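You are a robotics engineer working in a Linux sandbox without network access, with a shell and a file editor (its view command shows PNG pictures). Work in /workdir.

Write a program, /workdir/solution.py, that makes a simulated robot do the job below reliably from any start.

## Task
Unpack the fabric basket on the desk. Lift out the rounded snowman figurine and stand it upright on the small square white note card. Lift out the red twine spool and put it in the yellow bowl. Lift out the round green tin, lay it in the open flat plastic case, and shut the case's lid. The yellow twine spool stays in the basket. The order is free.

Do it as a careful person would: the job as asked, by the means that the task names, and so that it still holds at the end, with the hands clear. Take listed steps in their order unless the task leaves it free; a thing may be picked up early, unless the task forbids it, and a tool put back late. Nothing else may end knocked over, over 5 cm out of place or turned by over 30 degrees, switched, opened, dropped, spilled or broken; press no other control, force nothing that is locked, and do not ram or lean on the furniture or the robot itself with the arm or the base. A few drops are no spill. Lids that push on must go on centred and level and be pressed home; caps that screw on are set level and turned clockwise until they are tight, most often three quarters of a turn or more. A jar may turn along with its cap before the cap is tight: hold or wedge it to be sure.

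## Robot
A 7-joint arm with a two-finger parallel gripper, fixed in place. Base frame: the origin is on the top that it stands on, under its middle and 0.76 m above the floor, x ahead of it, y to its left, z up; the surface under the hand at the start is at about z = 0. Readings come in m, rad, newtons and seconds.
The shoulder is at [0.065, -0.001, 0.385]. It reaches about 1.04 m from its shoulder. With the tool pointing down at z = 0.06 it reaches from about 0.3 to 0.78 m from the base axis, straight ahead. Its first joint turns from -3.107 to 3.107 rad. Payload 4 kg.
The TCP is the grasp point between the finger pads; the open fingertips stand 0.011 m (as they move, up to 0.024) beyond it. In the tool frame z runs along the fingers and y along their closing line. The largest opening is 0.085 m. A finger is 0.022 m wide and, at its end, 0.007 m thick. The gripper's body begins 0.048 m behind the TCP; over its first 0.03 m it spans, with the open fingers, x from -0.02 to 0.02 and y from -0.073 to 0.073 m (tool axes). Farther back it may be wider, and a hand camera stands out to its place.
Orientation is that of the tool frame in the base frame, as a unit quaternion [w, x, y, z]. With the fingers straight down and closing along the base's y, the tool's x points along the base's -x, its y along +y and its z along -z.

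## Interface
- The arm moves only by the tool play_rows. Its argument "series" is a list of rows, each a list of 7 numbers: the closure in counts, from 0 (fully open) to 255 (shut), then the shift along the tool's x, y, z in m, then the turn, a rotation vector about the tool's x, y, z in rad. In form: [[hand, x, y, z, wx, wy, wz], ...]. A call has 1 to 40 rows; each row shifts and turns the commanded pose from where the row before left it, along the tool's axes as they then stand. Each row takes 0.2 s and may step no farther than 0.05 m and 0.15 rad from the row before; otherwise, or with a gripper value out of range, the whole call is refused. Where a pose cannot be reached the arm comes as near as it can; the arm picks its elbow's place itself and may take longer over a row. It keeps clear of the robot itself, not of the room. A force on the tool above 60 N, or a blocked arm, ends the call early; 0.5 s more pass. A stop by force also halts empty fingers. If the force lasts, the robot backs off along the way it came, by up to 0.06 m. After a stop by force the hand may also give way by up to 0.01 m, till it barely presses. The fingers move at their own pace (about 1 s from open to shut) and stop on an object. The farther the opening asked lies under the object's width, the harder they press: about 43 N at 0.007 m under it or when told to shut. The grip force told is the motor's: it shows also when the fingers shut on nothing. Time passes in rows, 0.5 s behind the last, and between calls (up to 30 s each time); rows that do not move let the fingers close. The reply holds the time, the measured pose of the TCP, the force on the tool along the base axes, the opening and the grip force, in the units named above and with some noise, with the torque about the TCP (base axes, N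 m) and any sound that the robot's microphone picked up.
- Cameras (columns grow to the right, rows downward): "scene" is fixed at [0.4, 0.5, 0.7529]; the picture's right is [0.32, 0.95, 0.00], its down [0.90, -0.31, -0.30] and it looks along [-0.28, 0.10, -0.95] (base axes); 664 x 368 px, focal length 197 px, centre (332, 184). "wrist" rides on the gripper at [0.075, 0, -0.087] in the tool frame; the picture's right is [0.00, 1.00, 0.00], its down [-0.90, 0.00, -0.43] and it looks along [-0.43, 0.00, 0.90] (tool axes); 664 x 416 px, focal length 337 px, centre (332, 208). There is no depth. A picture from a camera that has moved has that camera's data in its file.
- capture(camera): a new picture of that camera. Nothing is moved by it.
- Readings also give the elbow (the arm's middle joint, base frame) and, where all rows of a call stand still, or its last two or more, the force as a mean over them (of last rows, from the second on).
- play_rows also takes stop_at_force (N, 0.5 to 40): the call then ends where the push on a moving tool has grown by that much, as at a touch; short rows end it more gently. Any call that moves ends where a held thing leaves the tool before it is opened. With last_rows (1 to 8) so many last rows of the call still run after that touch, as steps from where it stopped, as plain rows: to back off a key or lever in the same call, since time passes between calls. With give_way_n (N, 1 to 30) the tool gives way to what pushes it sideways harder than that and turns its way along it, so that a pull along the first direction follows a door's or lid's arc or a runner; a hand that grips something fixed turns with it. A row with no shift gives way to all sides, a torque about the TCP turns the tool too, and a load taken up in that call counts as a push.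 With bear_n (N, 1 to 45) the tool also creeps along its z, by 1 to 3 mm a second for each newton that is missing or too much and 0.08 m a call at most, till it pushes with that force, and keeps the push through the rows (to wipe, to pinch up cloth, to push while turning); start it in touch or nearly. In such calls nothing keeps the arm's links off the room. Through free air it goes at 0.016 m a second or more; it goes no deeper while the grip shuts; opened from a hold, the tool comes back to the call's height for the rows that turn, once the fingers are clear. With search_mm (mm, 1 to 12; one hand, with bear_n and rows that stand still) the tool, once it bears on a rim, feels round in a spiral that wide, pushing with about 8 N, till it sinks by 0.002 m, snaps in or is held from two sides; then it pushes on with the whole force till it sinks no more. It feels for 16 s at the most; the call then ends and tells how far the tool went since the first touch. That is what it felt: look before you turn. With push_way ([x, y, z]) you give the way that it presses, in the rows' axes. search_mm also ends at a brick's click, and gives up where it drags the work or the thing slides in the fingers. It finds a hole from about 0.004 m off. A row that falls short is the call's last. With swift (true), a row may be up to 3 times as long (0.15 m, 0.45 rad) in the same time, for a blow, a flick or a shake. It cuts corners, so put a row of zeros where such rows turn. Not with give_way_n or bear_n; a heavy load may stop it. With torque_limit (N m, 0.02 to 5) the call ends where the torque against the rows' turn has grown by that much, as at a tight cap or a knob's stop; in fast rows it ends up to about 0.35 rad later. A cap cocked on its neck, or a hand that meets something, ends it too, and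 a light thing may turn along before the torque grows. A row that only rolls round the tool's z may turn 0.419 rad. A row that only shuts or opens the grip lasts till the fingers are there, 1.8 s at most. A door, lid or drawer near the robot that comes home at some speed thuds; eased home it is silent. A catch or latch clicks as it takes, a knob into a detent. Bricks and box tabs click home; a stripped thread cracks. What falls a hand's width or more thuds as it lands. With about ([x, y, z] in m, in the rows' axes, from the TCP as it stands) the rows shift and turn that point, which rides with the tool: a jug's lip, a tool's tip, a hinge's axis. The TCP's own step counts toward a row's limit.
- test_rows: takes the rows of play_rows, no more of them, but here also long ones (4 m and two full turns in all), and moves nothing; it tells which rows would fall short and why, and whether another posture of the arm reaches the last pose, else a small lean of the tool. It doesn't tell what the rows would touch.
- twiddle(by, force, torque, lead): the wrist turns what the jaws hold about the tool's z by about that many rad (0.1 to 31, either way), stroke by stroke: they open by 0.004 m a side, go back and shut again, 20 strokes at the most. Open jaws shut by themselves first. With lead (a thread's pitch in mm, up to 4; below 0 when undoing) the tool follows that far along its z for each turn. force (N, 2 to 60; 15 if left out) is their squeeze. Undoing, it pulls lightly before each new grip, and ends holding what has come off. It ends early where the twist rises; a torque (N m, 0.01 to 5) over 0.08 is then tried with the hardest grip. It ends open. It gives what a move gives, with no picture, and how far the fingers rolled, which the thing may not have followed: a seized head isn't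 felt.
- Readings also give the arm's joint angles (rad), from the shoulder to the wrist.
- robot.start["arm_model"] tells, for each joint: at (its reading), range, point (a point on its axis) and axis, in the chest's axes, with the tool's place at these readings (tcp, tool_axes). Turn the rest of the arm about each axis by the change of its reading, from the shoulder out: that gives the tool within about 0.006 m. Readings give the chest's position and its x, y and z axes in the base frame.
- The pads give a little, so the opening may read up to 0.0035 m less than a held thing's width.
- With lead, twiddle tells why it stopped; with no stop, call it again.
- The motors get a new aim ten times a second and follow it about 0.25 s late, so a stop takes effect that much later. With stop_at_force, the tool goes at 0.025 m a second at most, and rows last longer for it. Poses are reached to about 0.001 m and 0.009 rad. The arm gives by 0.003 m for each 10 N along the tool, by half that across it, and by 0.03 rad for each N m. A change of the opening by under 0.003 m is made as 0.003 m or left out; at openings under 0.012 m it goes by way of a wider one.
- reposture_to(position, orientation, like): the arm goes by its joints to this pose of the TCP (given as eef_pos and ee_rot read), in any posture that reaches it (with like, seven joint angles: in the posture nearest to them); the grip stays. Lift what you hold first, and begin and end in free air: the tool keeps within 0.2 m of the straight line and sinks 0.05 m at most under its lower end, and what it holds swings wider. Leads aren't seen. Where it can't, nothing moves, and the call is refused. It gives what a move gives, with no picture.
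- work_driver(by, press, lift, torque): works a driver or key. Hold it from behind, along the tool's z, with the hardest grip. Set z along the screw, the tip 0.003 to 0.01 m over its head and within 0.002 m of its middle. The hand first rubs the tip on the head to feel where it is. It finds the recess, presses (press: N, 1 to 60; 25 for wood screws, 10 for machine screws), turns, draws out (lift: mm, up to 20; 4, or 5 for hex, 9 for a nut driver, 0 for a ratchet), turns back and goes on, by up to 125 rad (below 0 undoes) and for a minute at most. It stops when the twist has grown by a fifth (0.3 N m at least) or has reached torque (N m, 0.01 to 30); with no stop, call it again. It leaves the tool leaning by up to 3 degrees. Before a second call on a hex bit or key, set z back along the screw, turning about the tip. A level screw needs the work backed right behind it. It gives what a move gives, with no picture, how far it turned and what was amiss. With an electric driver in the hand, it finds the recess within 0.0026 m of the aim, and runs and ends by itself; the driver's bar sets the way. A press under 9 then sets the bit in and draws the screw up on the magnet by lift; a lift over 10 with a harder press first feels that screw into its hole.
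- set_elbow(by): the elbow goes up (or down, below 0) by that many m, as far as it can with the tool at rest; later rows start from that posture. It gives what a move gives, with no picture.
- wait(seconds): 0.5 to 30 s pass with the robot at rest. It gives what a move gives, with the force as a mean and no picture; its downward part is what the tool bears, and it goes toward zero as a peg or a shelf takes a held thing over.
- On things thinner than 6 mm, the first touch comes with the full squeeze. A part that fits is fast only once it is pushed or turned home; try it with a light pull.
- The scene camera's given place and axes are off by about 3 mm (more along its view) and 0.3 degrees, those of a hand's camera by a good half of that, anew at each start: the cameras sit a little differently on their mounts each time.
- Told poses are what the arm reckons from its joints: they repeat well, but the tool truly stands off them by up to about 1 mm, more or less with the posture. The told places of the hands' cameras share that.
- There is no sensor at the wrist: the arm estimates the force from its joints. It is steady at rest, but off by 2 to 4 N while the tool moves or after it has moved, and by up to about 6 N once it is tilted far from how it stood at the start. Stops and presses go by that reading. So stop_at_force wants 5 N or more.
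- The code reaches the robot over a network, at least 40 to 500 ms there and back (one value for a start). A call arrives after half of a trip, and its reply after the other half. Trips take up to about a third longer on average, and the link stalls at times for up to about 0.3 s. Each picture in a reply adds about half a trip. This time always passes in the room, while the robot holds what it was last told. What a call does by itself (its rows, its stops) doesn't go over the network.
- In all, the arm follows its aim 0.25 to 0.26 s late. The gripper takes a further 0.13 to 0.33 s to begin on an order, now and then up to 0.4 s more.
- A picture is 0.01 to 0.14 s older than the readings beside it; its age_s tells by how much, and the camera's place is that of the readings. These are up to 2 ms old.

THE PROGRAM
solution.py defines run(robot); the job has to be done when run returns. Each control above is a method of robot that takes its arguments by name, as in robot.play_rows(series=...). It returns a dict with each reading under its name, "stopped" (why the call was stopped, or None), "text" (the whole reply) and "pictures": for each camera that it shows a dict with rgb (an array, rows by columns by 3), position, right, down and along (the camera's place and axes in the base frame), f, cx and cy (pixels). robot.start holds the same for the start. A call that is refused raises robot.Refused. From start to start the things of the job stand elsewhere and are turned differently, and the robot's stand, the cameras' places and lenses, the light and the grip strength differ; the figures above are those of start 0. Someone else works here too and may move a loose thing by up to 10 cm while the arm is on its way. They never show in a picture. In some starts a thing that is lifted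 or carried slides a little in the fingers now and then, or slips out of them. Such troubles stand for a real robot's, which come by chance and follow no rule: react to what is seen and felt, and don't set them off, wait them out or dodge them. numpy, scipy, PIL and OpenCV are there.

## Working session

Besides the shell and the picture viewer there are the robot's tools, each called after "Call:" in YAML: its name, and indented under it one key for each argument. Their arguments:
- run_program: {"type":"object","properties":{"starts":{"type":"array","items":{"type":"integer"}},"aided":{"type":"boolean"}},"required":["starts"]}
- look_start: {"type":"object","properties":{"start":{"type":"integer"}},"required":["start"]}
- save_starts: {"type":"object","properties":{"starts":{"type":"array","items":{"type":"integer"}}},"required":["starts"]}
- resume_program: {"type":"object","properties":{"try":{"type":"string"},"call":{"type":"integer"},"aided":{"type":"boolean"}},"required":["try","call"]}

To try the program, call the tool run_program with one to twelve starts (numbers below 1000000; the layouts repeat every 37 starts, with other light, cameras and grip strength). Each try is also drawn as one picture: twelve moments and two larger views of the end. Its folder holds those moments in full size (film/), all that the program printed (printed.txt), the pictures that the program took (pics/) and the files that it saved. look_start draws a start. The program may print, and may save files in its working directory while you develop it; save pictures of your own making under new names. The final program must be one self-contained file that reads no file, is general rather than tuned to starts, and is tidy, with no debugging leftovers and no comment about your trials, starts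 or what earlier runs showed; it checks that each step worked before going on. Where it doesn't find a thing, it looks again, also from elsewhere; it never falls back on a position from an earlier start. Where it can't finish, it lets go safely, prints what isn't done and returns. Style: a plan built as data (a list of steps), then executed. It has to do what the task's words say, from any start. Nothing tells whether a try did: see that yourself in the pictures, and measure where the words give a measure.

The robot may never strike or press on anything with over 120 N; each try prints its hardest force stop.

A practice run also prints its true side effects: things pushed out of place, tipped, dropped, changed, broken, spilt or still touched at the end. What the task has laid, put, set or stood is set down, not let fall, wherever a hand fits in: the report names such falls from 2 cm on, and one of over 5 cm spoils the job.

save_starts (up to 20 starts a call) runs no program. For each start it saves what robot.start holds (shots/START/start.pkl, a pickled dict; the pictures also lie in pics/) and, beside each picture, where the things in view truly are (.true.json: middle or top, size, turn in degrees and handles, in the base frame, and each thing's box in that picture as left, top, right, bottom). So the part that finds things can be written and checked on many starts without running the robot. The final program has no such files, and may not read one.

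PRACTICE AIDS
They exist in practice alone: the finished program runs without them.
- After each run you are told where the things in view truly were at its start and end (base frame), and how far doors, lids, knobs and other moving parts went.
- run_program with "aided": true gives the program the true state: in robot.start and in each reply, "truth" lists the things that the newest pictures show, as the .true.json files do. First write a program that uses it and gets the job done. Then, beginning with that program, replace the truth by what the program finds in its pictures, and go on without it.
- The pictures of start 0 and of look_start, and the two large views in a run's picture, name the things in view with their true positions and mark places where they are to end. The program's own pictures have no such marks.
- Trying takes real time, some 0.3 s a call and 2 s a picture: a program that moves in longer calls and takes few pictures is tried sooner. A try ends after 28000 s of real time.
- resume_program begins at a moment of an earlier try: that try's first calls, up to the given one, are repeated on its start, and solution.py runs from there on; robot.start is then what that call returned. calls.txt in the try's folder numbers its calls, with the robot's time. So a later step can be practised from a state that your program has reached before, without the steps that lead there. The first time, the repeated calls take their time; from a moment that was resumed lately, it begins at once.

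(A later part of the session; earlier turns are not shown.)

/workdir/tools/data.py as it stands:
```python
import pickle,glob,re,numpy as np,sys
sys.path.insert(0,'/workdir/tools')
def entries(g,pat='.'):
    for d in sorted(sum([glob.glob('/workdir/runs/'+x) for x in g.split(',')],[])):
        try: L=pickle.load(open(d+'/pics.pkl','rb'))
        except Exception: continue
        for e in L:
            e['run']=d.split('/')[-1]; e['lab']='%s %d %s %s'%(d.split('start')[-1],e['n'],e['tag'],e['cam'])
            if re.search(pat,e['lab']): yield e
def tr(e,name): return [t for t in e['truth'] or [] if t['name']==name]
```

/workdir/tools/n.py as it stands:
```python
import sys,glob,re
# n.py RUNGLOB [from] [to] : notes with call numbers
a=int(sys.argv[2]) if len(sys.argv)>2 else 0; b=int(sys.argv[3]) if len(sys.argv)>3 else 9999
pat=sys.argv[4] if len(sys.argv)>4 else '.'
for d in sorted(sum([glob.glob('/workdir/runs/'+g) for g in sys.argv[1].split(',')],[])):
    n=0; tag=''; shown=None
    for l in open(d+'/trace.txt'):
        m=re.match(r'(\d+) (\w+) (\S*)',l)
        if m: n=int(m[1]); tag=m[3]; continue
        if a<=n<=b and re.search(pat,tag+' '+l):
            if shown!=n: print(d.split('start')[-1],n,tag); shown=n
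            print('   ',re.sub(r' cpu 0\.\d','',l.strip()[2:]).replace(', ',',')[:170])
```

Call:
run_program:
  starts: [87,4,10,31,30,26,35,21]
  aided: true

```text
start 87: the program ran to its end; ended at 341 s after 133 calls; force stops 0; side effects: none; picture: runs/018_start87/film.png
truly, at the start (base frame, m): snowman figurine middle [0.424, 0.17, 0.109], turned 135.0 degrees; note card middle [0.605, 0.173, 0.0], turned 170.0 degrees; twine spool middle [0.361, 0.24, 0.068], turned 135.0 degrees; glazed bowl middle [0.573, 0.318, 0.026], turned 135.0 degrees; ring tin middle [0.304, 0.177, 0.049], turned 135.0 degrees; project case top [0.214, 0.457, 0.003], turned 45.0 degrees; project case lid middle [0.149, 0.523, 0.163], turned to 80.0 degrees (shut 0.0, open 88.0); grey curtain middle [0.077, 0.549, 0.672], its own corners [[-0.148, 0.35, 0.041], [0.272, 0.759, 0.037], [0.227, 0.735, 1.305], [-0.109, 0.399, 1.305]], 3% lying open; fabric basket middle [0.361, 0.177, 0.113], turned 135.0 degrees
truly, at the end (base frame, m): snowman figurine middle [0.606, 0.174, 0.073], turned 140.0 degrees; note card middle [0.604, 0.173, 0.0], turned 170.0 degrees; twine spool middle [0.569, 0.32, 0.038], turned -141.0 degrees; glazed bowl middle [0.573, 0.318, 0.026], turned 135.0 degrees; ring tin middle [0.22, 0.451, 0.028], turned 61.0 degrees; project case lid middle [0.215, 0.457, 0.053], turned to -0.0 degrees (shut 0.0, open 88.0); project case middle [0.214, 0.458, 0.025], turned 45.0 degrees; paper pad middle [0.193, 0.436, 0.01], turned 51.0 degrees; fabric basket middle [0.361, 0.177, 0.113], turned 135.0 degrees; pearl pack middle [0.296, 0.539, 0.009], turned 45.0 degrees; tab box middle [0.456, 0.385, 0.028], turned 55.0 degrees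; pocket folder middle [0.35, 0.194, 0.022], turned 48.0 degrees; pocket folder middle [0.347, 0.184, 0.028], turned 52.0 degrees; grey curtain middle [0.077, 0.549, 0.672], its own corners [[-0.148, 0.35, 0.041], [0.272, 0.759, 0.037], [0.227, 0.735, 1.305], [-0.109, 0.399, 1.305]], 3% lying open; pocket folder middle [0.364, 0.209, 0.01], turned 50.0 degrees; pocket folder middle [0.368, 0.198, 0.016], turned 44.0 degrees
truly, parts that move: project case lid turns from 0 (shut) to 88 (open) degrees: 80 at the start, -0 to 80 on the way, -0 at the end
call 90 trouble: the tin slipped out of the fingers
call 133 the job is done

start 4: the program ran to its end; ended at 361 s after 138 calls; force stops 0; side effects: none; picture: runs/018_start4/film.png
truly, at the start (base frame, m): snowman figurine middle [0.389, 0.276, 0.109], turned 135.0 degrees; note card middle [0.569, 0.279, 0.0], turned 170.0 degrees; twine spool middle [0.325, 0.346, 0.068], turned 135.0 degrees; glazed bowl middle [0.532, 0.413, 0.026], turned 139.0 degrees; ring tin middle [0.269, 0.283, 0.049], turned 135.0 degrees; project case top [0.179, 0.564, 0.003], turned 45.0 degrees; project case lid middle [0.114, 0.629, 0.163], turned to 80.0 degrees (shut 0.0, open 88.0); fabric basket middle [0.325, 0.283, 0.113], turned 135.0 degrees; twine spool middle [0.325, 0.212, 0.068], turned 135.0 degrees; pocket folder middle [0.311, 0.29, 0.028], turned 52.0 degrees; pocket folder middle [0.315, 0.301, 0.022], turned 48.0 degrees; pocket folder middle [0.332, 0.304, 0.016], turned 44.0 degrees; pocket folder middle [0.329, 0.315, 0.01], turned 50.0 degrees; pocket folder middle [0.332, 0.325, 0.004], turned 42.0 degrees
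truly, at the end (base frame, m): snowman figurine middle [0.572, 0.28, 0.073], turned 117.0 degrees; note card middle [0.569, 0.279, 0.0], turned 170.0 degrees; twine spool middle [0.531, 0.413, 0.038], turned -154.0 degrees; glazed bowl middle [0.532, 0.413, 0.026], turned 139.0 degrees; ring tin middle [0.187, 0.555, 0.028], turned -128.0 degrees; project case top [0.179, 0.564, 0.003], turned 45.0 degrees; project case lid middle [0.18, 0.563, 0.053], turned to -0.0 degrees (shut 0.0, open 88.0); project case middle [0.179, 0.564, 0.025], turned 45.0 degrees; paper pad middle [0.158, 0.542, 0.01], turned 51.0 degrees; fabric basket middle [0.325, 0.283, 0.113], turned 135.0 degrees; pearl pack middle [0.26, 0.645, 0.009], turned 45.0 degrees; tab box middle [0.421, 0.491, 0.028], turned 55.0 degrees; pocket folder middle [0.315, 0.301, 0.022], turned 48.0 degrees; pocket folder middle [0.311, 0.29, 0.028], turned 52.0 degrees; pocket folder middle [0.329, 0.315, 0.01], turned 50.0 degrees; grey curtain middle [0.041, 0.655, 0.672], its own corners [[-0.183, 0.456, 0.041], [0.237, 0.865, 0.037], [0.192, 0.841, 1.305], [-0.144, 0.505, 1.305]], 3% lying open
truly, parts that move: project case lid turns from 0 (shut) to 88 (open) degrees: 80 at the start, -0 to 80 on the way, -0 at the end; floor lamp neck turns from -100 (shut) to 0 (open) degrees: -0 at the start, -0 to -0 on the way, -0 at the end
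call 98 trouble: the tin has moved
call 138 the job is done

start 10: the program ran to its end; ended at 300 s after 119 calls; force stops 0; side effects: none; picture: runs/018_start10/film.png
truly, at the start (base frame, m): snowman figurine middle [0.495, 0.17, 0.109], turned 135.0 degrees; note card middle [0.675, 0.173, 0.0], turned 170.0 degrees; twine spool middle [0.431, 0.24, 0.068], turned 135.0 degrees; glazed bowl middle [0.653, 0.308, 0.026], turned 48.0 degrees; ring tin middle [0.375, 0.177, 0.049], turned 135.0 degrees; project case top [0.285, 0.457, 0.003], turned 45.0 degrees; project case lid middle [0.22, 0.523, 0.163], turned to 80.0 degrees (shut 0.0, open 88.0); fabric basket middle [0.431, 0.177, 0.113], turned 135.0 degrees; twine spool middle [0.431, 0.106, 0.068], turned 135.0 degrees; floor lamp neck middle [0.901, 0.282, 0.45], turned to -0.0 degrees (shut -100.0, open 0.0); pocket folder middle [0.417, 0.184, 0.028], turned 52.0 degrees; pocket folder middle [0.421, 0.194, 0.022], turned 48.0 degrees; pocket folder middle [0.438, 0.198, 0.016], turned 44.0 degrees; pocket folder middle [0.435, 0.209, 0.01], turned 50.0 degrees; pocket folder middle [0.438, 0.219, 0.004], turned 42.0 degrees
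truly, at the end (base frame, m): snowman figurine middle [0.674, 0.174, 0.073], turned 138.0 degrees; note card middle [0.675, 0.173, 0.0], turned 170.0 degrees; twine spool middle [0.654, 0.31, 0.038], turned -162.0 degrees; glazed bowl middle [0.653, 0.308, 0.026], turned 48.0 degrees; ring tin middle [0.296, 0.447, 0.028], turned 109.0 degrees; project case top [0.285, 0.458, 0.003], turned 45.0 degrees; project case lid middle [0.286, 0.457, 0.053], turned to -0.0 degrees (shut 0.0, open 88.0); project case middle [0.285, 0.458, 0.025], turned 45.0 degrees; paper pad middle [0.264, 0.436, 0.01], turned 51.0 degrees; fabric basket middle [0.431, 0.177, 0.113], turned 135.0 degrees; pearl pack middle [0.366, 0.539, 0.009], turned 45.0 degrees; tab box middle [0.527, 0.385, 0.028], turned 55.0 degrees; pocket folder middle [0.421, 0.195, 0.022], turned 48.0 degrees; pocket folder middle [0.417, 0.184, 0.028], turned 52.0 degrees; grey curtain middle [0.147, 0.549, 0.672], its own corners [[-0.077, 0.35, 0.041], [0.343, 0.759, 0.037], [0.298, 0.735, 1.305], [-0.038, 0.399, 1.305]], 3% lying open; pocket folder middle [0.435, 0.209, 0.01], turned 50.0 degrees
truly, parts that move: project case lid turns from 0 (shut) to 88 (open) degrees: 80 at the start, -0 to 80 on the way, -0 at the end; floor lamp neck turns from -100 (shut) to 0 (open) degrees: -0 at the start, -0 to -0 on the way, -0 at the end
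call 119 the job is done

start 31: the program ran to its end; ended at 284 s after 116 calls; force stops 0; side effects: none; picture: runs/018_start31/film.png
truly, at the start (base frame, m): snowman figurine middle [0.424, 0.24, 0.109], turned 135.0 degrees; note card middle [0.605, 0.244, 0.0], turned 170.0 degrees; twine spool middle [0.361, 0.311, 0.068], turned 135.0 degrees; glazed bowl middle [0.573, 0.389, 0.026], turned 135.0 degrees; ring tin middle [0.304, 0.247, 0.049], turned 135.0 degrees; project case top [0.214, 0.528, 0.003], turned 45.0 degrees; project case lid middle [0.149, 0.593, 0.163], turned to 80.0 degrees (shut 0.0, open 88.0); grey curtain middle [0.077, 0.619, 0.672], its own corners [[-0.148, 0.421, 0.041], [0.272, 0.829, 0.037], [0.227, 0.805, 1.305], [-0.109, 0.47, 1.305]], 3% lying open; fabric basket middle [0.361, 0.247, 0.113], turned 135.0 degrees
truly, at the end (base frame, m): snowman figurine middle [0.605, 0.245, 0.073], turned 138.0 degrees; note card middle [0.605, 0.244, 0.0], turned 170.0 degrees; twine spool middle [0.573, 0.391, 0.038], turned -154.0 degrees; glazed bowl middle [0.573, 0.389, 0.026], turned 135.0 degrees; ring tin middle [0.224, 0.519, 0.028], turned 104.0 degrees; project case top [0.214, 0.528, 0.003], turned 45.0 degrees; project case lid middle [0.215, 0.527, 0.053], turned to -0.0 degrees (shut 0.0, open 88.0); project case middle [0.214, 0.528, 0.025], turned 45.0 degrees; paper pad middle [0.193, 0.507, 0.01], turned 51.0 degrees; fabric basket middle [0.361, 0.247, 0.113], turned 135.0 degrees; pearl pack middle [0.296, 0.61, 0.009], turned 45.0 degrees; tab box middle [0.456, 0.456, 0.028], turned 55.0 degrees; pocket folder middle [0.35, 0.265, 0.022], turned 48.0 degrees; pocket folder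 middle [0.347, 0.255, 0.028], turned 52.0 degrees; grey curtain middle [0.077, 0.619, 0.672], its own corners [[-0.148, 0.421, 0.041], [0.272, 0.829, 0.037], [0.227, 0.805, 1.305], [-0.109, 0.47, 1.305]], 3% lying open; pocket folder middle [0.364, 0.279, 0.01], turned 50.0 degrees
truly, parts that move: project case lid turns from 0 (shut) to 88 (open) degrees: 80 at the start, -0 to 80 on the way, -0 at the end; floor lamp neck turns from -100 (shut) to 0 (open) degrees: -0 at the start, -0 to -0 on the way, -0 at the end
call 116 the job is done

start 30: the program ran to its end; ended at 345 s after 131 calls; force stops 0; side effects: none; picture: runs/018_start30/film.png
truly, at the start (base frame, m): snowman figurine middle [0.354, 0.24, 0.109], turned 135.0 degrees; note card middle [0.534, 0.244, 0.0], turned 170.0 degrees; twine spool middle [0.29, 0.311, 0.068], turned 135.0 degrees; glazed bowl middle [0.502, 0.389, 0.026], turned 135.0 degrees; ring tin middle [0.233, 0.247, 0.049], turned 135.0 degrees; project case top [0.144, 0.528, 0.003], turned 45.0 degrees; project case lid middle [0.078, 0.593, 0.163], turned to 80.0 degrees (shut 0.0, open 88.0); grey curtain middle [0.006, 0.619, 0.672], its own corners [[-0.219, 0.421, 0.041], [0.202, 0.829, 0.037], [0.156, 0.805, 1.305], [-0.18, 0.47, 1.305]], 3% lying open; grey curtain middle [-0.358, 0.265, 0.674], its own corners [[-0.575, 0.131, 0.045], [-0.215, 0.467, 0.038], [-0.214, 0.432, 1.304], [-0.528, 0.118, 1.305]], 3% lying open
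truly, at the end (base frame, m): snowman figurine middle [0.533, 0.245, 0.073], turned 115.0 degrees; note card middle [0.534, 0.244, 0.0], turned 170.0 degrees; twine spool middle [0.501, 0.387, 0.038], turned -154.0 degrees; glazed bowl middle [0.502, 0.389, 0.026], turned 135.0 degrees; ring tin middle [0.15, 0.517, 0.028], turned 153.0 degrees; project case top [0.144, 0.528, 0.003], turned 45.0 degrees; project case lid middle [0.144, 0.527, 0.053], turned to -0.0 degrees (shut 0.0, open 88.0); project case middle [0.144, 0.528, 0.025], turned 45.0 degrees; paper pad middle [0.122, 0.507, 0.01], turned 51.0 degrees; fabric basket middle [0.29, 0.248, 0.113], turned 135.0 degrees; pearl pack middle [0.225, 0.61, 0.009], turned 45.0 degrees; tab box middle [0.385, 0.456, 0.028], turned 55.0 degrees; pocket folder middle [0.279, 0.265, 0.022], turned 48.0 degrees; pocket folder middle [0.276, 0.255, 0.028], turned 52.0 degrees; pocket folder middle [0.294, 0.279, 0.01], turned 50.0 degrees; grey curtain middle [0.006, 0.619, 0.672], its own corners [[-0.219, 0.421, 0.041], [0.202, 0.829, 0.037], [0.156, 0.805, 1.305], [-0.18, 0.47, 1.305]], 3% lying open
truly, parts that move: project case lid turns from 0 (shut) to 88 (open) degrees: 80 at the start, -0 to 80 on the way, -0 at the end
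call 75 trouble: the tin has moved
call 89 trouble: the tin slipped out of the fingers
call 131 the job is done

start 26: the program ran to its end; ended at 283 s after 119 calls; force stops 0; side effects: none; picture: runs/018_start26/film.png
truly, at the start (base frame, m): snowman figurine middle [0.424, 0.24, 0.109], turned 135.0 degrees; note card middle [0.605, 0.244, 0.0], turned 170.0 degrees; twine spool middle [0.361, 0.311, 0.068], turned 135.0 degrees; glazed bowl middle [0.573, 0.389, 0.026], turned 135.0 degrees; ring tin middle [0.304, 0.247, 0.049], turned 135.0 degrees; project case lid middle [0.149, 0.593, 0.163], turned to 80.0 degrees (shut 0.0, open 88.0)
truly, at the end (base frame, m): snowman figurine middle [0.603, 0.243, 0.073], turned 135.0 degrees; note card middle [0.605, 0.244, 0.0], turned 170.0 degrees; twine spool middle [0.573, 0.388, 0.038], turned -164.0 degrees; glazed bowl middle [0.573, 0.389, 0.026], turned 135.0 degrees; ring tin middle [0.223, 0.519, 0.028], turned 107.0 degrees; project case top [0.214, 0.528, 0.003], turned 45.0 degrees; project case lid middle [0.215, 0.527, 0.053], turned to -0.0 degrees (shut 0.0, open 88.0); project case middle [0.214, 0.528, 0.025], turned 45.0 degrees; paper pad middle [0.193, 0.507, 0.01], turned 51.0 degrees; fabric basket middle [0.361, 0.248, 0.113], turned 135.0 degrees; pearl pack middle [0.296, 0.61, 0.009], turned 45.0 degrees; tab box middle [0.456, 0.456, 0.028], turned 55.0 degrees; pocket folder middle [0.35, 0.265, 0.022], turned 48.0 degrees; pocket folder middle [0.347, 0.255, 0.028], turned 52.0 degrees; grey curtain middle [0.077, 0.619, 0.672], its own corners [[-0.148, 0.421, 0.041], [0.272, 0.829, 0.037], [0.227, 0.805, 1.305], [-0.109, 0.47, 1.305]], 3%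 lying open; pocket folder middle [0.364, 0.279, 0.01], turned 50.0 degrees
truly, parts that move: project case lid turns from 0 (shut) to 88 (open) degrees: 80 at the start, -0 to 80 on the way, -0 at the end; floor lamp neck turns from -100 (shut) to 0 (open) degrees: -0 at the start, -0 to -0 on the way, -0 at the end
call 79 trouble: the tin slipped out of the fingers
call 119 the job is done

start 35: the program ran to its end; ended at 263 s after 104 calls; force stops 0; side effects: none; picture: runs/018_start35/film.png
truly, at the start (base frame, m): snowman figurine middle [0.424, 0.24, 0.109], turned 135.0 degrees; note card middle [0.605, 0.244, 0.0], turned 170.0 degrees; twine spool middle [0.361, 0.311, 0.068], turned 135.0 degrees; glazed bowl middle [0.573, 0.389, 0.026], turned 135.0 degrees; ring tin middle [0.304, 0.247, 0.049], turned 135.0 degrees; project case top [0.214, 0.528, 0.003], turned 45.0 degrees; project case lid middle [0.149, 0.593, 0.163], turned to 80.0 degrees (shut 0.0, open 88.0); fabric basket middle [0.361, 0.247, 0.113], turned 135.0 degrees; twine spool middle [0.361, 0.177, 0.068], turned 135.0 degrees; pocket folder middle [0.347, 0.255, 0.028], turned 52.0 degrees; pocket folder middle [0.35, 0.265, 0.022], turned 48.0 degrees; pocket folder middle [0.368, 0.269, 0.016], turned 44.0 degrees; pocket folder middle [0.364, 0.279, 0.01], turned 50.0 degrees; pocket folder middle [0.368, 0.29, 0.004], turned 42.0 degrees; floor lamp neck middle [0.83, 0.353, 0.45], turned to -0.0 degrees (shut -100.0, open 0.0)
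truly, at the end (base frame, m): ring tin middle [0.221, 0.517, 0.028], turned 114.0 degrees; project case top [0.214, 0.528, 0.003], turned 45.0 degrees; project case lid middle [0.215, 0.527, 0.053], turned to -0.0 degrees (shut 0.0, open 88.0); project case middle [0.214, 0.528, 0.025], turned 45.0 degrees; paper pad middle [0.193, 0.507, 0.01], turned 51.0 degrees; fabric basket middle [0.36, 0.247, 0.113], turned 135.0 degrees; pearl pack middle [0.296, 0.61, 0.009], turned 45.0 degrees; tab box middle [0.456, 0.456, 0.028], turned 55.0 degrees; pocket folder middle [0.35, 0.265, 0.022], turned 48.0 degrees; pocket folder middle [0.346, 0.255, 0.028], turned 52.0 degrees; grey curtain middle [0.077, 0.619, 0.672], its own corners [[-0.148, 0.421, 0.041], [0.272, 0.829, 0.037], [0.227, 0.805, 1.305], [-0.109, 0.47, 1.305]], 3% lying open; pocket folder middle [0.364, 0.279, 0.01], turned 50.0 degrees; pocket folder middle [0.368, 0.269, 0.016], turned 44.0 degrees; pocket folder middle [0.368, 0.29, 0.004], turned 42.0 degrees
truly, parts that move: project case lid turns from 0 (shut) to 88 (open) degrees: 80 at the start, -0 to 80 on the way, -0 at the end; floor lamp neck turns from -100 (shut) to 0 (open) degrees: -0 at the start, -0 to -0 on the way, -0 at the end
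call 104 the job is done

start 21: the program ran to its end; ended at 272 s after 116 calls; force stops 0; side effects: none; picture: runs/018_start21/film.png
truly, at the start (base frame, m): snowman figurine middle [0.354, 0.24, 0.109], turned 135.0 degrees; note card middle [0.534, 0.244, 0.0], turned 170.0 degrees; twine spool middle [0.29, 0.311, 0.068], turned 135.0 degrees; glazed bowl middle [0.502, 0.389, 0.026], turned 135.0 degrees; ring tin middle [0.233, 0.247, 0.049], turned 135.0 degrees; project case top [0.144, 0.528, 0.003], turned 45.0 degrees; project case lid middle [0.078, 0.593, 0.163], turned to 80.0 degrees (shut 0.0, open 88.0); floor lamp neck middle [0.759, 0.353, 0.45], turned to -0.0 degrees (shut -100.0, open 0.0); fabric basket middle [0.29, 0.247, 0.113], turned 135.0 degrees
truly, at the end (base frame, m): snowman figurine middle [0.536, 0.244, 0.073], turned 116.0 degrees; ring tin middle [0.151, 0.521, 0.028], turned 105.0 degrees; project case top [0.144, 0.528, 0.003], turned 45.0 degrees; project case lid middle [0.144, 0.527, 0.053], turned to -0.0 degrees (shut 0.0, open 88.0); project case middle [0.144, 0.528, 0.025], turned 45.0 degrees; paper pad middle [0.122, 0.507, 0.01], turned 51.0 degrees; fabric basket middle [0.29, 0.248, 0.113], turned 135.0 degrees; pearl pack middle [0.225, 0.61, 0.009], turned 45.0 degrees; tab box middle [0.385, 0.456, 0.028], turned 55.0 degrees; pocket folder middle [0.279, 0.265, 0.022], turned 48.0 degrees; pocket folder middle [0.276, 0.255, 0.028], turned 52.0 degrees; grey curtain middle [0.006, 0.619, 0.672], its own corners [[-0.219, 0.421, 0.041], [0.202, 0.829, 0.037], [0.156, 0.805, 1.305], [-0.18, 0.47, 1.305]], 3% lying open; pocket folder middle [0.293, 0.279, 0.01], turned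 50.0 degrees; pocket folder middle [0.297, 0.269, 0.016], turned 44.0 degrees; pocket folder middle [0.297, 0.29, 0.004], turned 42.0 degrees; twine spool middle [0.29, 0.177, 0.068], turned 135.0 degrees
truly, parts that move: project case lid turns from 0 (shut) to 88 (open) degrees: 80 at the start, -0 to 80 on the way, -0 at the end; floor lamp neck turns from -100 (shut) to 0 (open) degrees: -0 at the start, -0 to -0 on the way, -0 at the end
call 112 the job is done
```

```bash
cd /workdir && ls runs | tail -n 9 && python3 tools/n.py '018_start35' 0 999 'PRINT|note (snow|red|note|bowl)|rss' | head -n 70
```

```text
017_start87
018_start10
018_start21
018_start26
018_start30
018_start31
018_start35
018_start4
018_start87
35 8 survey_basket
    note red spool [0.3606,0.3101,0.0395]
    note snowman [0.4241,0.2398,0.0395]
35 15 locate:bowl
    note bowl [0.5701,0.39,0.0]
35 17 locate:card
    note note card [0.6034,0.2435,0.0] yaw 80.0
35 19 find_thing:snowman
    note red spool [0.3601,0.3101,0.0395]
    note snowman [0.4238,0.2398,0.0395]
35 23 pick:snowman
    note snowman [0.4244,0.24,0.0395]
35 25 pick:snowman
    note snowman [0.4247,0.24,0.0395]
35 32 put:card/sight:card
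    note note card [0.604,0.2438,0.0] yaw 80.0
35 36 put:card/touch_down
    note snowman [0.6047,0.2442,0.0]
35 41 check:snowman:
    note snowman [0.6039,0.2438,0.0]
35 43 find_thing:spool
    note red spool [0.3601,0.3104,0.0395]
35 47 pick:spool
    note red spool [0.3598,0.3097,0.0395]
35 49 pick:spool
    note red spool [0.3598,0.3089,0.0395]
35 56 put:bowl/sight:bowl
    note bowl [0.5701,0.387,0.0]
35 60 put:bowl/touch_down
    note red spool [0.5692,0.3876,0.008]
35 66 check:spool:bo
    note red spool [0.5683,0.3876,0.008]
    note bowl [0.5701,0.3896,0.0]
35 104 
    PRINT the job is done
    rss 262 cpu total 30
```

View /workdir/runs/018_start35/film.png

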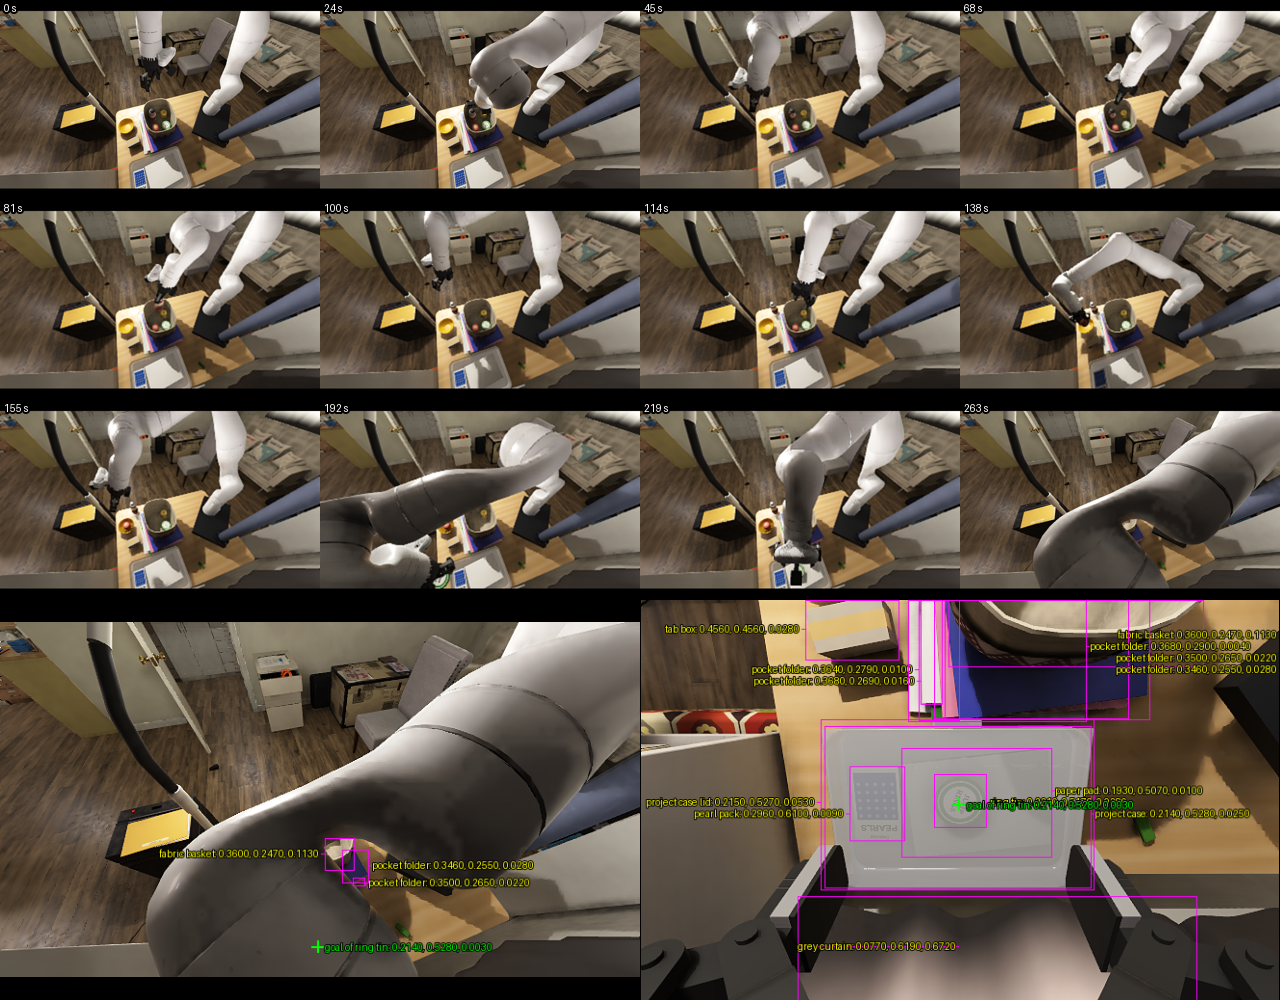

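```bash
cd /workdir && for s in 87:84:97 30:70:95 26:73:86; do IFS=: read a b c <<< "$s"; echo "== $a"; awk -v b=$b -v c=$c '/^[0-9]/{n=$1} n>=b && n<=c' runs/018_start$a/trace.txt | grep -v -E 'refine|search|note (basket|yellow)' | sed -E 's/ q=\[[^]]*\]//; s/, /,/g' | cut -c1-230; done
```

```text
== 87
84 capture pick:tin
    # note tin [0.306,0.1772,0.0403]
85 play pick:tin t=211.3 p=[0.3119,0.1772,0.1133] F=[-0.9,-0.1,0.8] w=0.0824 g=0.0 
86 capture pick:tin
    # note tin [0.3057,0.1768,0.0403]
87 play pick:tin t=214.3 p=[0.3053,0.1766,0.065] F=[-1.1,-0.2,-1.4] w=0.0824 g=0.0 
88 play pick:tin t=216.3 p=[0.3051,0.1768,0.0654] F=[-0.6,-0.1,-0.9] w=0.0688 g=20.7 mean force: [-0.59,-0.09,-0.91]
89 play pick:tin t=217.2 p=[0.3056,0.1767,0.0738] F=[0.4,-0.6,-1.6] w=0.0688 g=21.8 
90 play pick:tin t=219.1 p=[0.3263,0.1795,0.2178] F=[0.3,0.3,0.2] w=0.0268 g=1.1 heard: thud | stopped in row 7: the held thing left the tool; the commanded pose is now the measured one
    # PRINT trouble: the tin slipped out of the fingers
    # note tin [0.3263,0.1795,0.0403]
91 play recover t=220.2 p=[0.3325,0.1801,0.2611] F=[0.0,-2.9,-1.2] w=0.0 g=15.8 
92 play find_thing:tin t=221.7 p=[0.3324,0.1797,0.3496] F=[-2.0,-0.6,-1.1] w=0.0 g=16.3 
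93 repo find_thing:tin t=227.3 p=[0.3424,0.2029,0.3594] F=[1.7,0.2,0.1] w=0.0 g=15.4 
94 capture find_thing:tin
    # note tin [0.3197,0.1749,0.0403]
95 play pick:tin t=230.1 p=[0.3424,0.2029,0.3593] F=[1.7,0.3,0.2] w=0.0824 g=0.1 mean force: [1.73,0.25,0.18]
    # plan_grasp [0.32,0.175,0.064] yaw 69 pitch 0 roll 0.60 cpu 3.6
96 repo pick:tin t=242.3 p=[0.3204,0.1749,0.35] F=[-0.4,0.2,0.8] w=0.0824 g=0.1 
97 play pick:tin t=243.7 p=[0.3187,0.1757,0.2438] F=[-0.3,-0.3,0.3] w=0.0824 g=0.0 
== 30
70 play pick:tin t=161.5 p=[0.2656,0.2669,0.3591] F=[0.0,-0.7,0.7] w=0.0824 g=0.0 mean force: [0.05,-0.78,0.6]
    # plan_grasp [0.234,0.247,0.058] yaw 6 pitch -8 roll -0.87 cpu 2.7
71 repo pick:tin t=169.0 p=[0.2748,0.251,0.3503] F=[0.0,0.6,-1.1] w=0.0824 g=0.1 
72 play pick:tin t=170.2 p=[0.2594,0.2487,0.2379] F=[0.9,0.9,0.3] w=0.0824 g=0.1 
73 capture pick:tin
    # note tin [0.2304,0.2462,0.034]
74 play pick:tin t=176.5 p=[0.239,0.2475,0.1069] F=[0.6,-0.1,0.4] w=0.0824 g=0.1 
75 capture pick:tin
    # note tin [0.3039,0.2877,0.034]
    # PRINT trouble: the tin has moved
76 play recover t=178.9 p=[0.2603,0.2486,0.239] F=[-1.4,-0.7,-0.1] w=0.0824 g=0.0 
77 play find_thing:tin t=180.2 p=[0.26,0.2482,0.3492] F=[0.5,0.0,-0.6] w=0.0824 g=0.1 
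78 repo find_thing:tin t=184.9 p=[0.2668,0.2667,0.359] F=[-1.8,-1.1,-1.5] w=0.0824 g=0.0 
79 capture find_thing:tin
    # note tin [0.3078,0.2873,0.034]
80 play pick:tin t=186.5 p=[0.2668,0.2667,0.359] F=[-1.6,-1.1,-1.5] w=0.0824 g=0.2 mean force: [-1.77,-1.21,-1.46]
    # plan_grasp [0.308,0.287,0.058] yaw -153 pitch -8 roll 2.74 cpu 4.4
81 repo pick:tin t=205.0 p=[0.2709,0.2688,0.3498] F=[0.7,-0.7,0.0] w=0.0824 g=0.1 
82 play pick:tin t=206.2 p=[0.2857,0.2758,0.2372] F=[-0.8,-1.5,0.1] w=0.0824 g=0.1 
83 capture pick:tin
    # note tin [0.31,0.2892,0.034]
84 play pick:tin t=212.4 p=[0.3032,0.2843,0.1084] F=[0.8,-0.9,0.5] w=0.0824 g=0.0 
85 capture pick:tin
    # note tin [0.31,0.2892,0.034]
86 play pick:tin t=215.5 p=[0.3091,0.2885,0.0577] F=[0.0,-1.6,0.4] w=0.0824 g=0.0 
87 play pick:tin t=217.5 p=[0.3091,0.2887,0.0583] F=[0.2,-1.7,0.7] w=0.0659 g=35.6 mean force: [0.06,-1.66,0.64]
88 play pick:tin t=218.3 p=[0.3099,0.2878,0.0679] F=[0.3,-1.3,-1.8] w=0.0659 g=35.4 
89 play pick:tin t=219.7 p=[0.2969,0.2824,0.1589] F=[2.3,-0.4,-0.1] w=0.0481 g=1.4 stopped in row 4: the held thing left the tool; the commanded pose is now the measured one
    # PRINT trouble: the tin slipped out of the fingers
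    # note tin [0.297,0.2824,0.034]
90 play recover t=221.3 p=[0.2839,0.2761,0.2539] F=[-0.3,-1.9,-0.6] w=0.0 g=26.7 
91 play find_thing:tin t=222.5 p=[0.2848,0.2753,0.3504] F=[1.5,-0.6,-1.0] w=0.0 g=25.8 
92 repo find_thing:tin t=236.6 p=[0.2659,0.2678,0.3589] F=[0.2,-0.4,0.2] w=0.0 g=26.3 
93 capture find_thing:tin
    # note tin [0.3041,0.2852,0.034]
94 play pick:tin t=239.3 p=[0.2659,0.2679,0.3588] F=[-0.2,0.0,0.5] w=0.0824 g=0.1 mean force: [-0.17,0.16,0.45]
    # plan_grasp [0.304,0.285,0.058] yaw -102 pitch -8 roll -2.65 cpu 4.2
95 repo pick:tin t=247.2 p=[0.2955,0.2449,0.3505] F=[-0.6,-0.7,-1.0] w=0.0824 g=0.2 
== 26
73 capture pick:tin
    # note tin [0.3034,0.2469,0.0347]
74 play pick:tin t=170.5 p=[0.3118,0.2477,0.1086] F=[-0.2,0.4,-0.8] w=0.0823 g=0.1 
75 capture pick:tin
    # note tin [0.3027,0.2469,0.0347]
76 play pick:tin t=173.3 p=[0.304,0.2472,0.0583] F=[0.5,0.1,-0.1] w=0.0823 g=0.1 
77 play pick:tin t=175.6 p=[0.3041,0.2472,0.0588] F=[0.5,0.2,0.1] w=0.0687 g=26.6 mean force: [0.51,0.2,0.05]
78 play pick:tin t=176.4 p=[0.3044,0.2467,0.0682] F=[0.6,-1.1,-1.6] w=0.0687 g=26.6 
79 play pick:tin t=177.8 p=[0.3169,0.248,0.1537] F=[1.2,1.2,-1.4] w=0.0411 g=1.5 stopped in row 4: the held thing left the tool; the commanded pose is now the measured one
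    # PRINT trouble: the tin slipped out of the fingers
    # note tin [0.3168,0.248,0.0347]
80 play recover t=179.3 p=[0.3319,0.2498,0.2553] F=[1.1,0.0,-0.4] w=0.0 g=21.7 
81 play find_thing:tin t=180.5 p=[0.3321,0.2493,0.3497] F=[1.5,0.0,-1.2] w=0.0 g=22.4 
82 repo find_thing:tin t=185.5 p=[0.34,0.2712,0.3595] F=[-1.2,0.9,-0.1] w=0.0 g=21.7 
83 capture find_thing:tin
    # note tin [0.3107,0.246,0.0347]
84 play pick:tin t=188.3 p=[0.34,0.2711,0.3593] F=[-1.3,0.9,-0.1] w=0.0823 g=0.1 mean force: [-1.16,0.88,-0.04]
    # plan_grasp [0.311,0.246,0.059] yaw 3 pitch -4 roll -0.73 cpu 3.6
85 repo pick:tin t=196.7 p=[0.3309,0.2474,0.3502] F=[0.6,0.2,-0.5] w=0.0823 g=0.0 
86 play pick:tin t=197.8 p=[0.3225,0.2469,0.239] F=[0.9,0.0,-0.8] w=0.0823 g=0.1 
```

```bash
cd /workdir && cat tools/mv.py | head -n 30; python3 tools/mv.py '018_*' 2>&1 | head -n 30; python3 tools/n.py '018_start4' 85 100 'PRINT|note (tin|note)|plan_grasp'; python3 tools/n.py '018_start87' 14 60 'PRINT|card'
```

```text
import pickle,sys,glob,numpy as np
for d in sorted(sum([glob.glob('runs/'+g) for g in sys.argv[1].split(',')],[])):
    last={}; print('==',d)
    for e in pickle.load(open(d+'/pics.pkl','rb')):
        for t in e['truth'] or []:
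            if 'centre' not in t or t['name'] in ('pocket folder','grey curtain','project case lid'): continue
            c=np.array(t['centre']); L=last.setdefault(t['name'],[])
            if t['name']=='twine spool' and len(L)<2 and all(np.linalg.norm(c-l)>0.05 for l in L) or not L: L.append(c); continue
            i=int(np.argmin([np.linalg.norm(c-l) for l in L])) if t['name']=='twine spool' and min(np.linalg.norm(c-l) for l in L)<0.02 else int(np.argmax([l[1] for l in L]))
            if np.linalg.norm(c-L[i])>0.0025:
                held=e['state']['grip_force']>5 and np.linalg.norm(c-e['state']['eef_pos'])<0.07
                if not held and not e['tag'].startswith('placed0'): print('  ',e['n'],e['tag'],t['name'],L[i],'->',c,t.get('tilt'))
                L[i]=c
== runs/018_start10
   56 check:snowman: snowman figurine [0.676 0.174 0.136] -> [0.674 0.174 0.073] 0
   81 check:spool:bo twine spool [0.653 0.31  0.108] -> [0.654 0.31  0.038] 0
   106 check:tin:case ring tin [0.295 0.447 0.097] -> [0.296 0.447 0.028] 0
== runs/018_start21
   49 check:snowman: snowman figurine [0.535 0.243 0.145] -> [0.536 0.244 0.073] 0
   74 check:spool:bo twine spool [0.499 0.388 0.113] -> [0.499 0.388 0.038] 0
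   99 check:tin:case ring tin [0.152 0.521 0.102] -> [0.151 0.521 0.028] 0
== runs/018_start26
   42 check:snowman: snowman figurine [0.604 0.244 0.144] -> [0.603 0.243 0.073] 0
   67 check:spool:bo twine spool [0.573 0.389 0.11 ] -> [0.573 0.388 0.038] 0
   83 find_thing:tin ring tin [0.304 0.247 0.049] -> [0.31  0.248 0.049] 0
   106 check:tin:case ring tin [0.224 0.52  0.099] -> [0.223 0.519 0.028] 0
== runs/018_start30
   42 check:snowman: snowman figurine [0.532 0.245 0.144] -> [0.533 0.245 0.073] 0
   67 check:spool:bo twine spool [0.501 0.387 0.111] -> [0.501 0.387 0.038] 0
   75 pick:tin ring tin [0.233 0.247 0.049] -> [0.308 0.288 0.049] 0
   93 find_thing:tin ring tin [0.308 0.288 0.049] -> [0.304 0.286 0.049] 0
   116 check:tin:case ring tin [0.148 0.515 0.1  ] -> [0.15  0.516 0.028] 0
== runs/018_start31
   53 check:snowman: snowman figurine [0.604 0.245 0.143] -> [0.605 0.245 0.073] 0
   78 check:spool:bo twine spool [0.572 0.391 0.112] -> [0.573 0.391 0.038] 0
   103 check:tin:case ring tin [0.223 0.518 0.099] -> [0.224 0.519 0.028] 0
== runs/018_start35
   41 check:snowman: snowman figurine [0.604 0.244 0.14 ] -> [0.604 0.244 0.073] 0
   66 check:spool:bo twine spool [0.569 0.388 0.106] -> [0.569 0.388 0.038] 0
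   91 check:tin:case ring tin [0.221 0.517 0.094] -> [0.221 0.517 0.028] 0
== runs/018_start4
   65 check:snowman: snowman figurine [0.57  0.279 0.143] -> [0.572 0.28  0.073] 0
   90 check:spool:bo twine spool [0.53  0.414 0.109] -> [0.531 0.413 0.038] 0
4 92 find_thing:tin
    note tin [0.2692,0.2824,0.0363]
4 93 pick:tin
    plan_grasp [0.269,0.282,0.06] yaw 6 pitch -8 roll -0.84 cpu 4.0
4 96 pick:tin
    note tin [0.2686,0.2824,0.0363]
4 98 pick:tin
    note tin [0.35,0.2883,0.0363]
    PRINT trouble: the tin has moved
87 15 locate:bowl
    search 0.29 note card [0.4606,0.5132,0.0] yaw 43.5 cpu 3.5
87 17 locate:card
    search 0.42 note card [0.3531,0.3755,0.0] yaw 131.9
87 20 locate:card
    search 0.51 note card [0.6052,0.1723,0.0] yaw 79.6
    note note card [0.6052,0.1723,0.0] yaw 79.6
87 34 put:card/sight:card
    plan_overlook [0.545,0.172,0.346] yaw 6 pitch 16 roll -0.24 via z 0.35
87 36 put:card/sight:card
    refine 0.18 note card [0.6041,0.1757,0.0] yaw 84.6
    search 0.48 note card [0.4498,0.3833,0.0] yaw 53.1
    plan_setting [0.606,0.172,0.11] yaw 6 pitch 16 roll -0.21
87 39 put:card
    glimpsed False
87 41 put:card/sight:card
    plan_overlook [0.545,0.172,0.348] yaw 6 pitch 16 roll -0.24 via z 0.35
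87 43 put:card/sight:card
    refine 0.58 note card [0.6059,0.1739,0.0] yaw 80.5
    note note card [0.6059,0.1739,0.0] yaw 80.5
    plan_setting [0.606,0.174,0.11] yaw 6 pitch 16 roll -0.21
87 46 put:card
    glimpsed False
87 48 put:card/touch_down
    note snowman [0.6064,0.1739,0.0]
87 53 check:snowman:
    refine 0.06 note card [0.6052,0.1739,0.0] yaw 81.4
    search 0.36 note card [0.6841,0.2185,0.0] yaw 132.5
```

```bash
cd /workdir && cat tools/ps.py tools/cd.py tools/lib.py | head -n 90
```

```text
import sys,pickle,cv2,numpy as np,re,glob
def sheet(items,out='view/s.jpg',cols=3,scale=1.0):
    ims=[]
    for lab,im in items:
        c=np.zeros((416,664,3),np.uint8); c[:im.shape[0],:im.shape[1]]=im[:416,:664,::-1]
        cv2.putText(c,lab,(5,24),0,0.8,(255,0,255),2); ims.append(c)
    while len(ims)%cols: ims.append(np.zeros_like(ims[0]))
    M=np.vstack([np.hstack(ims[i:i+cols]) for i in range(0,len(ims),cols)])
    cv2.imwrite(out,cv2.resize(M,None,fx=scale,fy=scale,interpolation=cv2.INTER_AREA),[1,90])
if __name__=='__main__':
    items=[]
    for d in sorted(sum([glob.glob('runs/'+g) for g in sys.argv[1].split(',')],[])):
        for e in pickle.load(open(d+'/pics.pkl','rb')):
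            lab='%s %d %s %s'%(d.split('start')[1],e['n'],e['tag'],e['cam'])
            if re.search(sys.argv[2],lab): items.append((lab.replace(' wrist',''),e['pic']['rgb']))
    print(len(items))
    sheet(items[:36],cols=int(sys.argv[3]) if len(sys.argv)>3 else 4,scale=float(sys.argv[4]) if len(sys.argv)>4 else 0.6)
exec(open('/workdir/tools/lib.py').read())
if len(sys.argv)>2: exec(open(sys.argv[2]).read())
T=[];F=[];G=[];card={}
for e in entries(sys.argv[1],'wrist'):
    S=true_shapes(e); c=card[e['run']]=S.get('note card',card.get(e['run']))
    if c is None or not (re.search('locate:(card|bowl)|sight:card',e['tag']) or '017' in e['run']): continue
    if '016_start87' in e['run'] and e['n']>60: continue
    v=mkview(e); vis=v.sees(c.at+square(.03,.03)).all() and apart(v.eye,c.at)<.2
    if vis: T.append((round(refine(c,[v]).score,2),e['run'][-2:],e['n'],round(float(glare([v],[c.at])[0]),2)))
    f=search(CARD,[v],level(v.eye,0),.64*v.eye[2],lambda p:level(p,0))
    if apart(f.shape.at,c.at)>.006: F.append((round(f.score,2),e['run'][-2:],e['n'],round(apart(f.shape.at,c.at),2)))
print('true',[t for t in sorted(T) if t[1]!='87'][:8],np.median([t[0] for t in T if t[1]!='87'])); print('87',[(t[0],t[3]) for t in sorted(T) if t[1]=='87']); print('false',sorted(F)[::-1][:10])
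import sys,time; sys.path.insert(0,'/workdir/tools')
from data import *
import os
for f in sorted(glob.glob('/workdir/src/[a-e]_*.py')): exec(compile(open(f).read(),f,'exec'))
def pose_of(s):
    R=Rotation.from_quat(np.roll(s['ee_rot'],-1)).as_matrix(); x,y,z=R.T; yaw=bearing(y)+np.pi/2
    return Pose(np.array(s['eef_pos']),yaw,float(np.arctan2(z@heading(yaw),-z[2])))
def mkview(e,extra=()):
    p=pose_of(e['state']); F=finger_points(round(e['state']['grip_width'],3))
    if e['cam']=='scene': return View(e['pic'])
    return View(e['pic'],[p.place(x*m) for m in ((1,1,1),(1,-1,1)) for x in (F[F[:,2]>-0.03],F[F[:,2]<-0.02])]+list(extra))
foot=lambda t:np.array([*t['centre'][:2],t['foot_top_z'][0]])
def true_shapes(e):
    o={}
    for t in e['truth'] or []:
        n=t['name']
        if n=='fabric basket': o['basket']=Basket(level(t['centre'],.196),deg(t['yaw']))
        if n=='note card': o['note card']=Card(level(t['centre'],0.0005),deg(t['yaw']+90))
        if n=='glazed bowl': o['bowl']=Thing(BOWL,foot(t))
        if n=='snowman figurine': o['snowman']=Thing(SNOWMAN,foot(t))
        if n=='ring tin': o['tin']=Thing(TIN,foot(t))
        if n=='project case' and 'centre' in t or n=='project case' and 'case' not in o:
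            l=tr(e,'project case lid'); o['case']=Case(level(t.get('centre',t.get('top')),0),deg(t['yaw']-90),deg(l[0]['now']) if l else None)
    sp=sorted(tr(e,'twine spool'),key=lambda t:-t['centre'][1])
    if len(sp)==2: o['red spool']=Thing(RED_SPOOL,foot(sp[0])); o['yellow spool']=Thing(YELLOW_SPOOL,foot(sp[1]))
    return o
def draw(e,shapes,col=(255,0,255),im=None,k=1):
    v=mkview(e)
    if im is None:
        im=e['pic']['rgb'].copy(); im[v.blind>0]//=2; im=cv2.resize(im,None,fx=k,fy=k,interpolation=cv2.INTER_CUBIC)
    for s in shapes:
        for m in s.marks(v.eye):
            for p in v.project(m.points):
                if np.abs(p).max()<5000: cv2.circle(im,tuple(((p+.5)*k*16-8).astype(int).tolist()),14,col if m.tangents is not None else (0,255,255),-1,cv2.LINE_AA,4)
    return im
```

```bash
cd /workdir && python3 tools/ps.py '018_start87' '^87 (17|20|32|36|39|43|46|53) ' 4 0.55; python3 tools/n.py '018_start4,018_start10,018_start31,018_start21' 14 62 'card' | grep -v plan_ | cut -c1-90; python3 tools/cd.py '018_*'
```

```text
7
10 17 locate:bowl
    search 0.28 note card [0.5315,0.5126,0.0] yaw 45.0 cpu 5.2
10 19 locate:card
    search 0.39 note card [0.4257,0.3747,0.0] yaw 133.9
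10 22 locate:card
    search 0.75 note card [0.6755,0.1734,0.0] yaw 80.3
    note note card [0.6755,0.1734,0.0] yaw 80.3
10 36 put:card/sight:card
10 38 put:card/sight:card
    refine 0.28 note card [0.6747,0.1737,0.0] yaw 81.0
    search 0.47 note card [0.5211,0.3823,0.0] yaw 51.9
10 41 put:card
    glimpsed False
10 43 put:card/sight:card
10 45 put:card/sight:card
    refine 0.28 note card [0.6732,0.1736,0.0] yaw 78.0
    search 0.47 note card [0.5212,0.3816,0.0] yaw 51.9
10 48 put:card
    glimpsed False
10 50 put:card/touch_down
    note snowman [0.6754,0.1741,0.0]
10 56 check:snowman:
    refine 0.06 note card [0.6733,0.1733,0.0] yaw 82.8
    search 0.36 note card [0.7509,0.2172,0.0] yaw 133.3
21 15 locate:bowl
    search 0.40 note card [0.5323,0.2428,0.0] yaw 80.0 cpu 4.0
21 17 locate:card
    search 0.67 note card [0.5327,0.2436,0.0] yaw 80.0
    note note card [0.5327,0.2436,0.0] yaw 80.0
21 30 put:card/sight:card
21 32 put:card/sight:card
    refine 0.70 note card [0.5323,0.2432,0.0] yaw 79.1
    note note card [0.5323,0.2432,0.0] yaw 79.1
21 35 put:card
    glimpsed False
21 37 put:card/sight:card
21 39 put:card/sight:card
    refine 0.70 note card [0.5327,0.2429,0.0] yaw 80.0
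    note note card [0.5327,0.2429,0.0] yaw 80.0
21 42 put:card
    glimpsed False
21 43 put:card/touch_down
    note snowman [0.5327,0.2431,0.0]
21 49 check:snowman:
    refine 0.10 note card [0.5317,0.2423,0.0] yaw 78.5
    search 0.35 note card [0.5054,0.1736,0.0] yaw 43.1
31 15 locate:bowl
    search 0.26 note card [0.2109,0.4724,0.0] yaw 158.4 cpu 2.6
31 17 locate:card
    search 0.37 note card [0.5184,0.5386,0.0] yaw 135.0
31 20 locate:card
    search 0.70 note card [0.6039,0.2444,0.0] yaw 79.9
    note note card [0.6039,0.2444,0.0] yaw 79.9
31 34 put:card/sight:card
31 36 put:card/sight:card
    refine 0.68 note card [0.6043,0.2441,0.0] yaw 79.9
    note note card [0.6043,0.2441,0.0] yaw 79.9
31 39 put:card
    glimpsed False
31 41 put:card/sight:card
31 43 put:card/sight:card
    refine 0.69 note card [0.6043,0.2447,0.0] yaw 79.9
    note note card [0.6043,0.2447,0.0] yaw 79.9
31 46 put:card
    glimpsed False
31 47 put:card/touch_down
    note snowman [0.6043,0.2445,0.0]
31 53 check:snowman:
    refine 0.10 note card [0.6025,0.244,0.0] yaw 78.4
    search 0.36 note card [0.6813,0.2882,0.0] yaw 132.5
4 15 locate:bowl
    search 0.34 note card [0.5122,0.5327,0.0] yaw 50.2 cpu 2.6
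4 17 locate:card
    search 0.39 note card [0.5126,0.5322,0.0] yaw 49.1
4 20 locate:card
    search 0.42 note card [0.5696,0.2789,0.0] yaw 80.3
4 24 locate:card
    search 0.48 note card [0.5696,0.2789,0.0] yaw 80.0
4 28 locate:card
    search 0.28 note card [0.568,0.2794,0.0] yaw 80.4
4 32 locate:card
    search 0.67 note card [0.5692,0.279,0.0] yaw 80.3
    note note card [0.5692,0.279,0.0] yaw 80.3
4 46 put:card/sight:card
4 48 put:card/sight:card
    refine 0.23 note card [0.5674,0.2803,0.0] yaw 83.4
    search 0.31 note card [0.6332,0.4106,0.0] yaw 44.1
4 51 put:card
    glimpsed False
4 53 put:card/sight:card
4 55 put:card/sight:card
    refine 0.20 note card [0.5578,0.2918,0.0] yaw 83.0
    search 0.28 note card [0.6378,0.4059,0.0] yaw 47.9
4 58 put:card
    glimpsed False
4 59 put:card/touch_down
    note snowman [0.5688,0.2795,0.0]
true [(0.07, 't4', 53, 0.48), (0.11, '10', 43, 0.46), (0.15, '21', 37, 0.43), (0.15, 't4', 15, 0.99), (0.17, '31', 41, 0.4), (0.19, 't4', 55, 1.0), (0.23, 't4', 48, 0.94), (0.27, '10', 38, 0.87)] 0.67
87 [(0.07, 0.51), (0.19, 0.95), (0.57, 0.78), (0.6, 0.81)]
false [(0.48, '87', 36, 0.26), (0.47, '10', 45, 0.26), (0.47, '10', 38, 0.26), (0.42, '87', 17, 0.32), (0.41, 't4', 55, 0.31), (0.41, '87', 41, 0.29), (0.4, '31', 41, 0.27), (0.4, '10', 19, 0.32), (0.39, 't4', 17, 0.26), (0.39, 't4', 15, 0.26)]
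```

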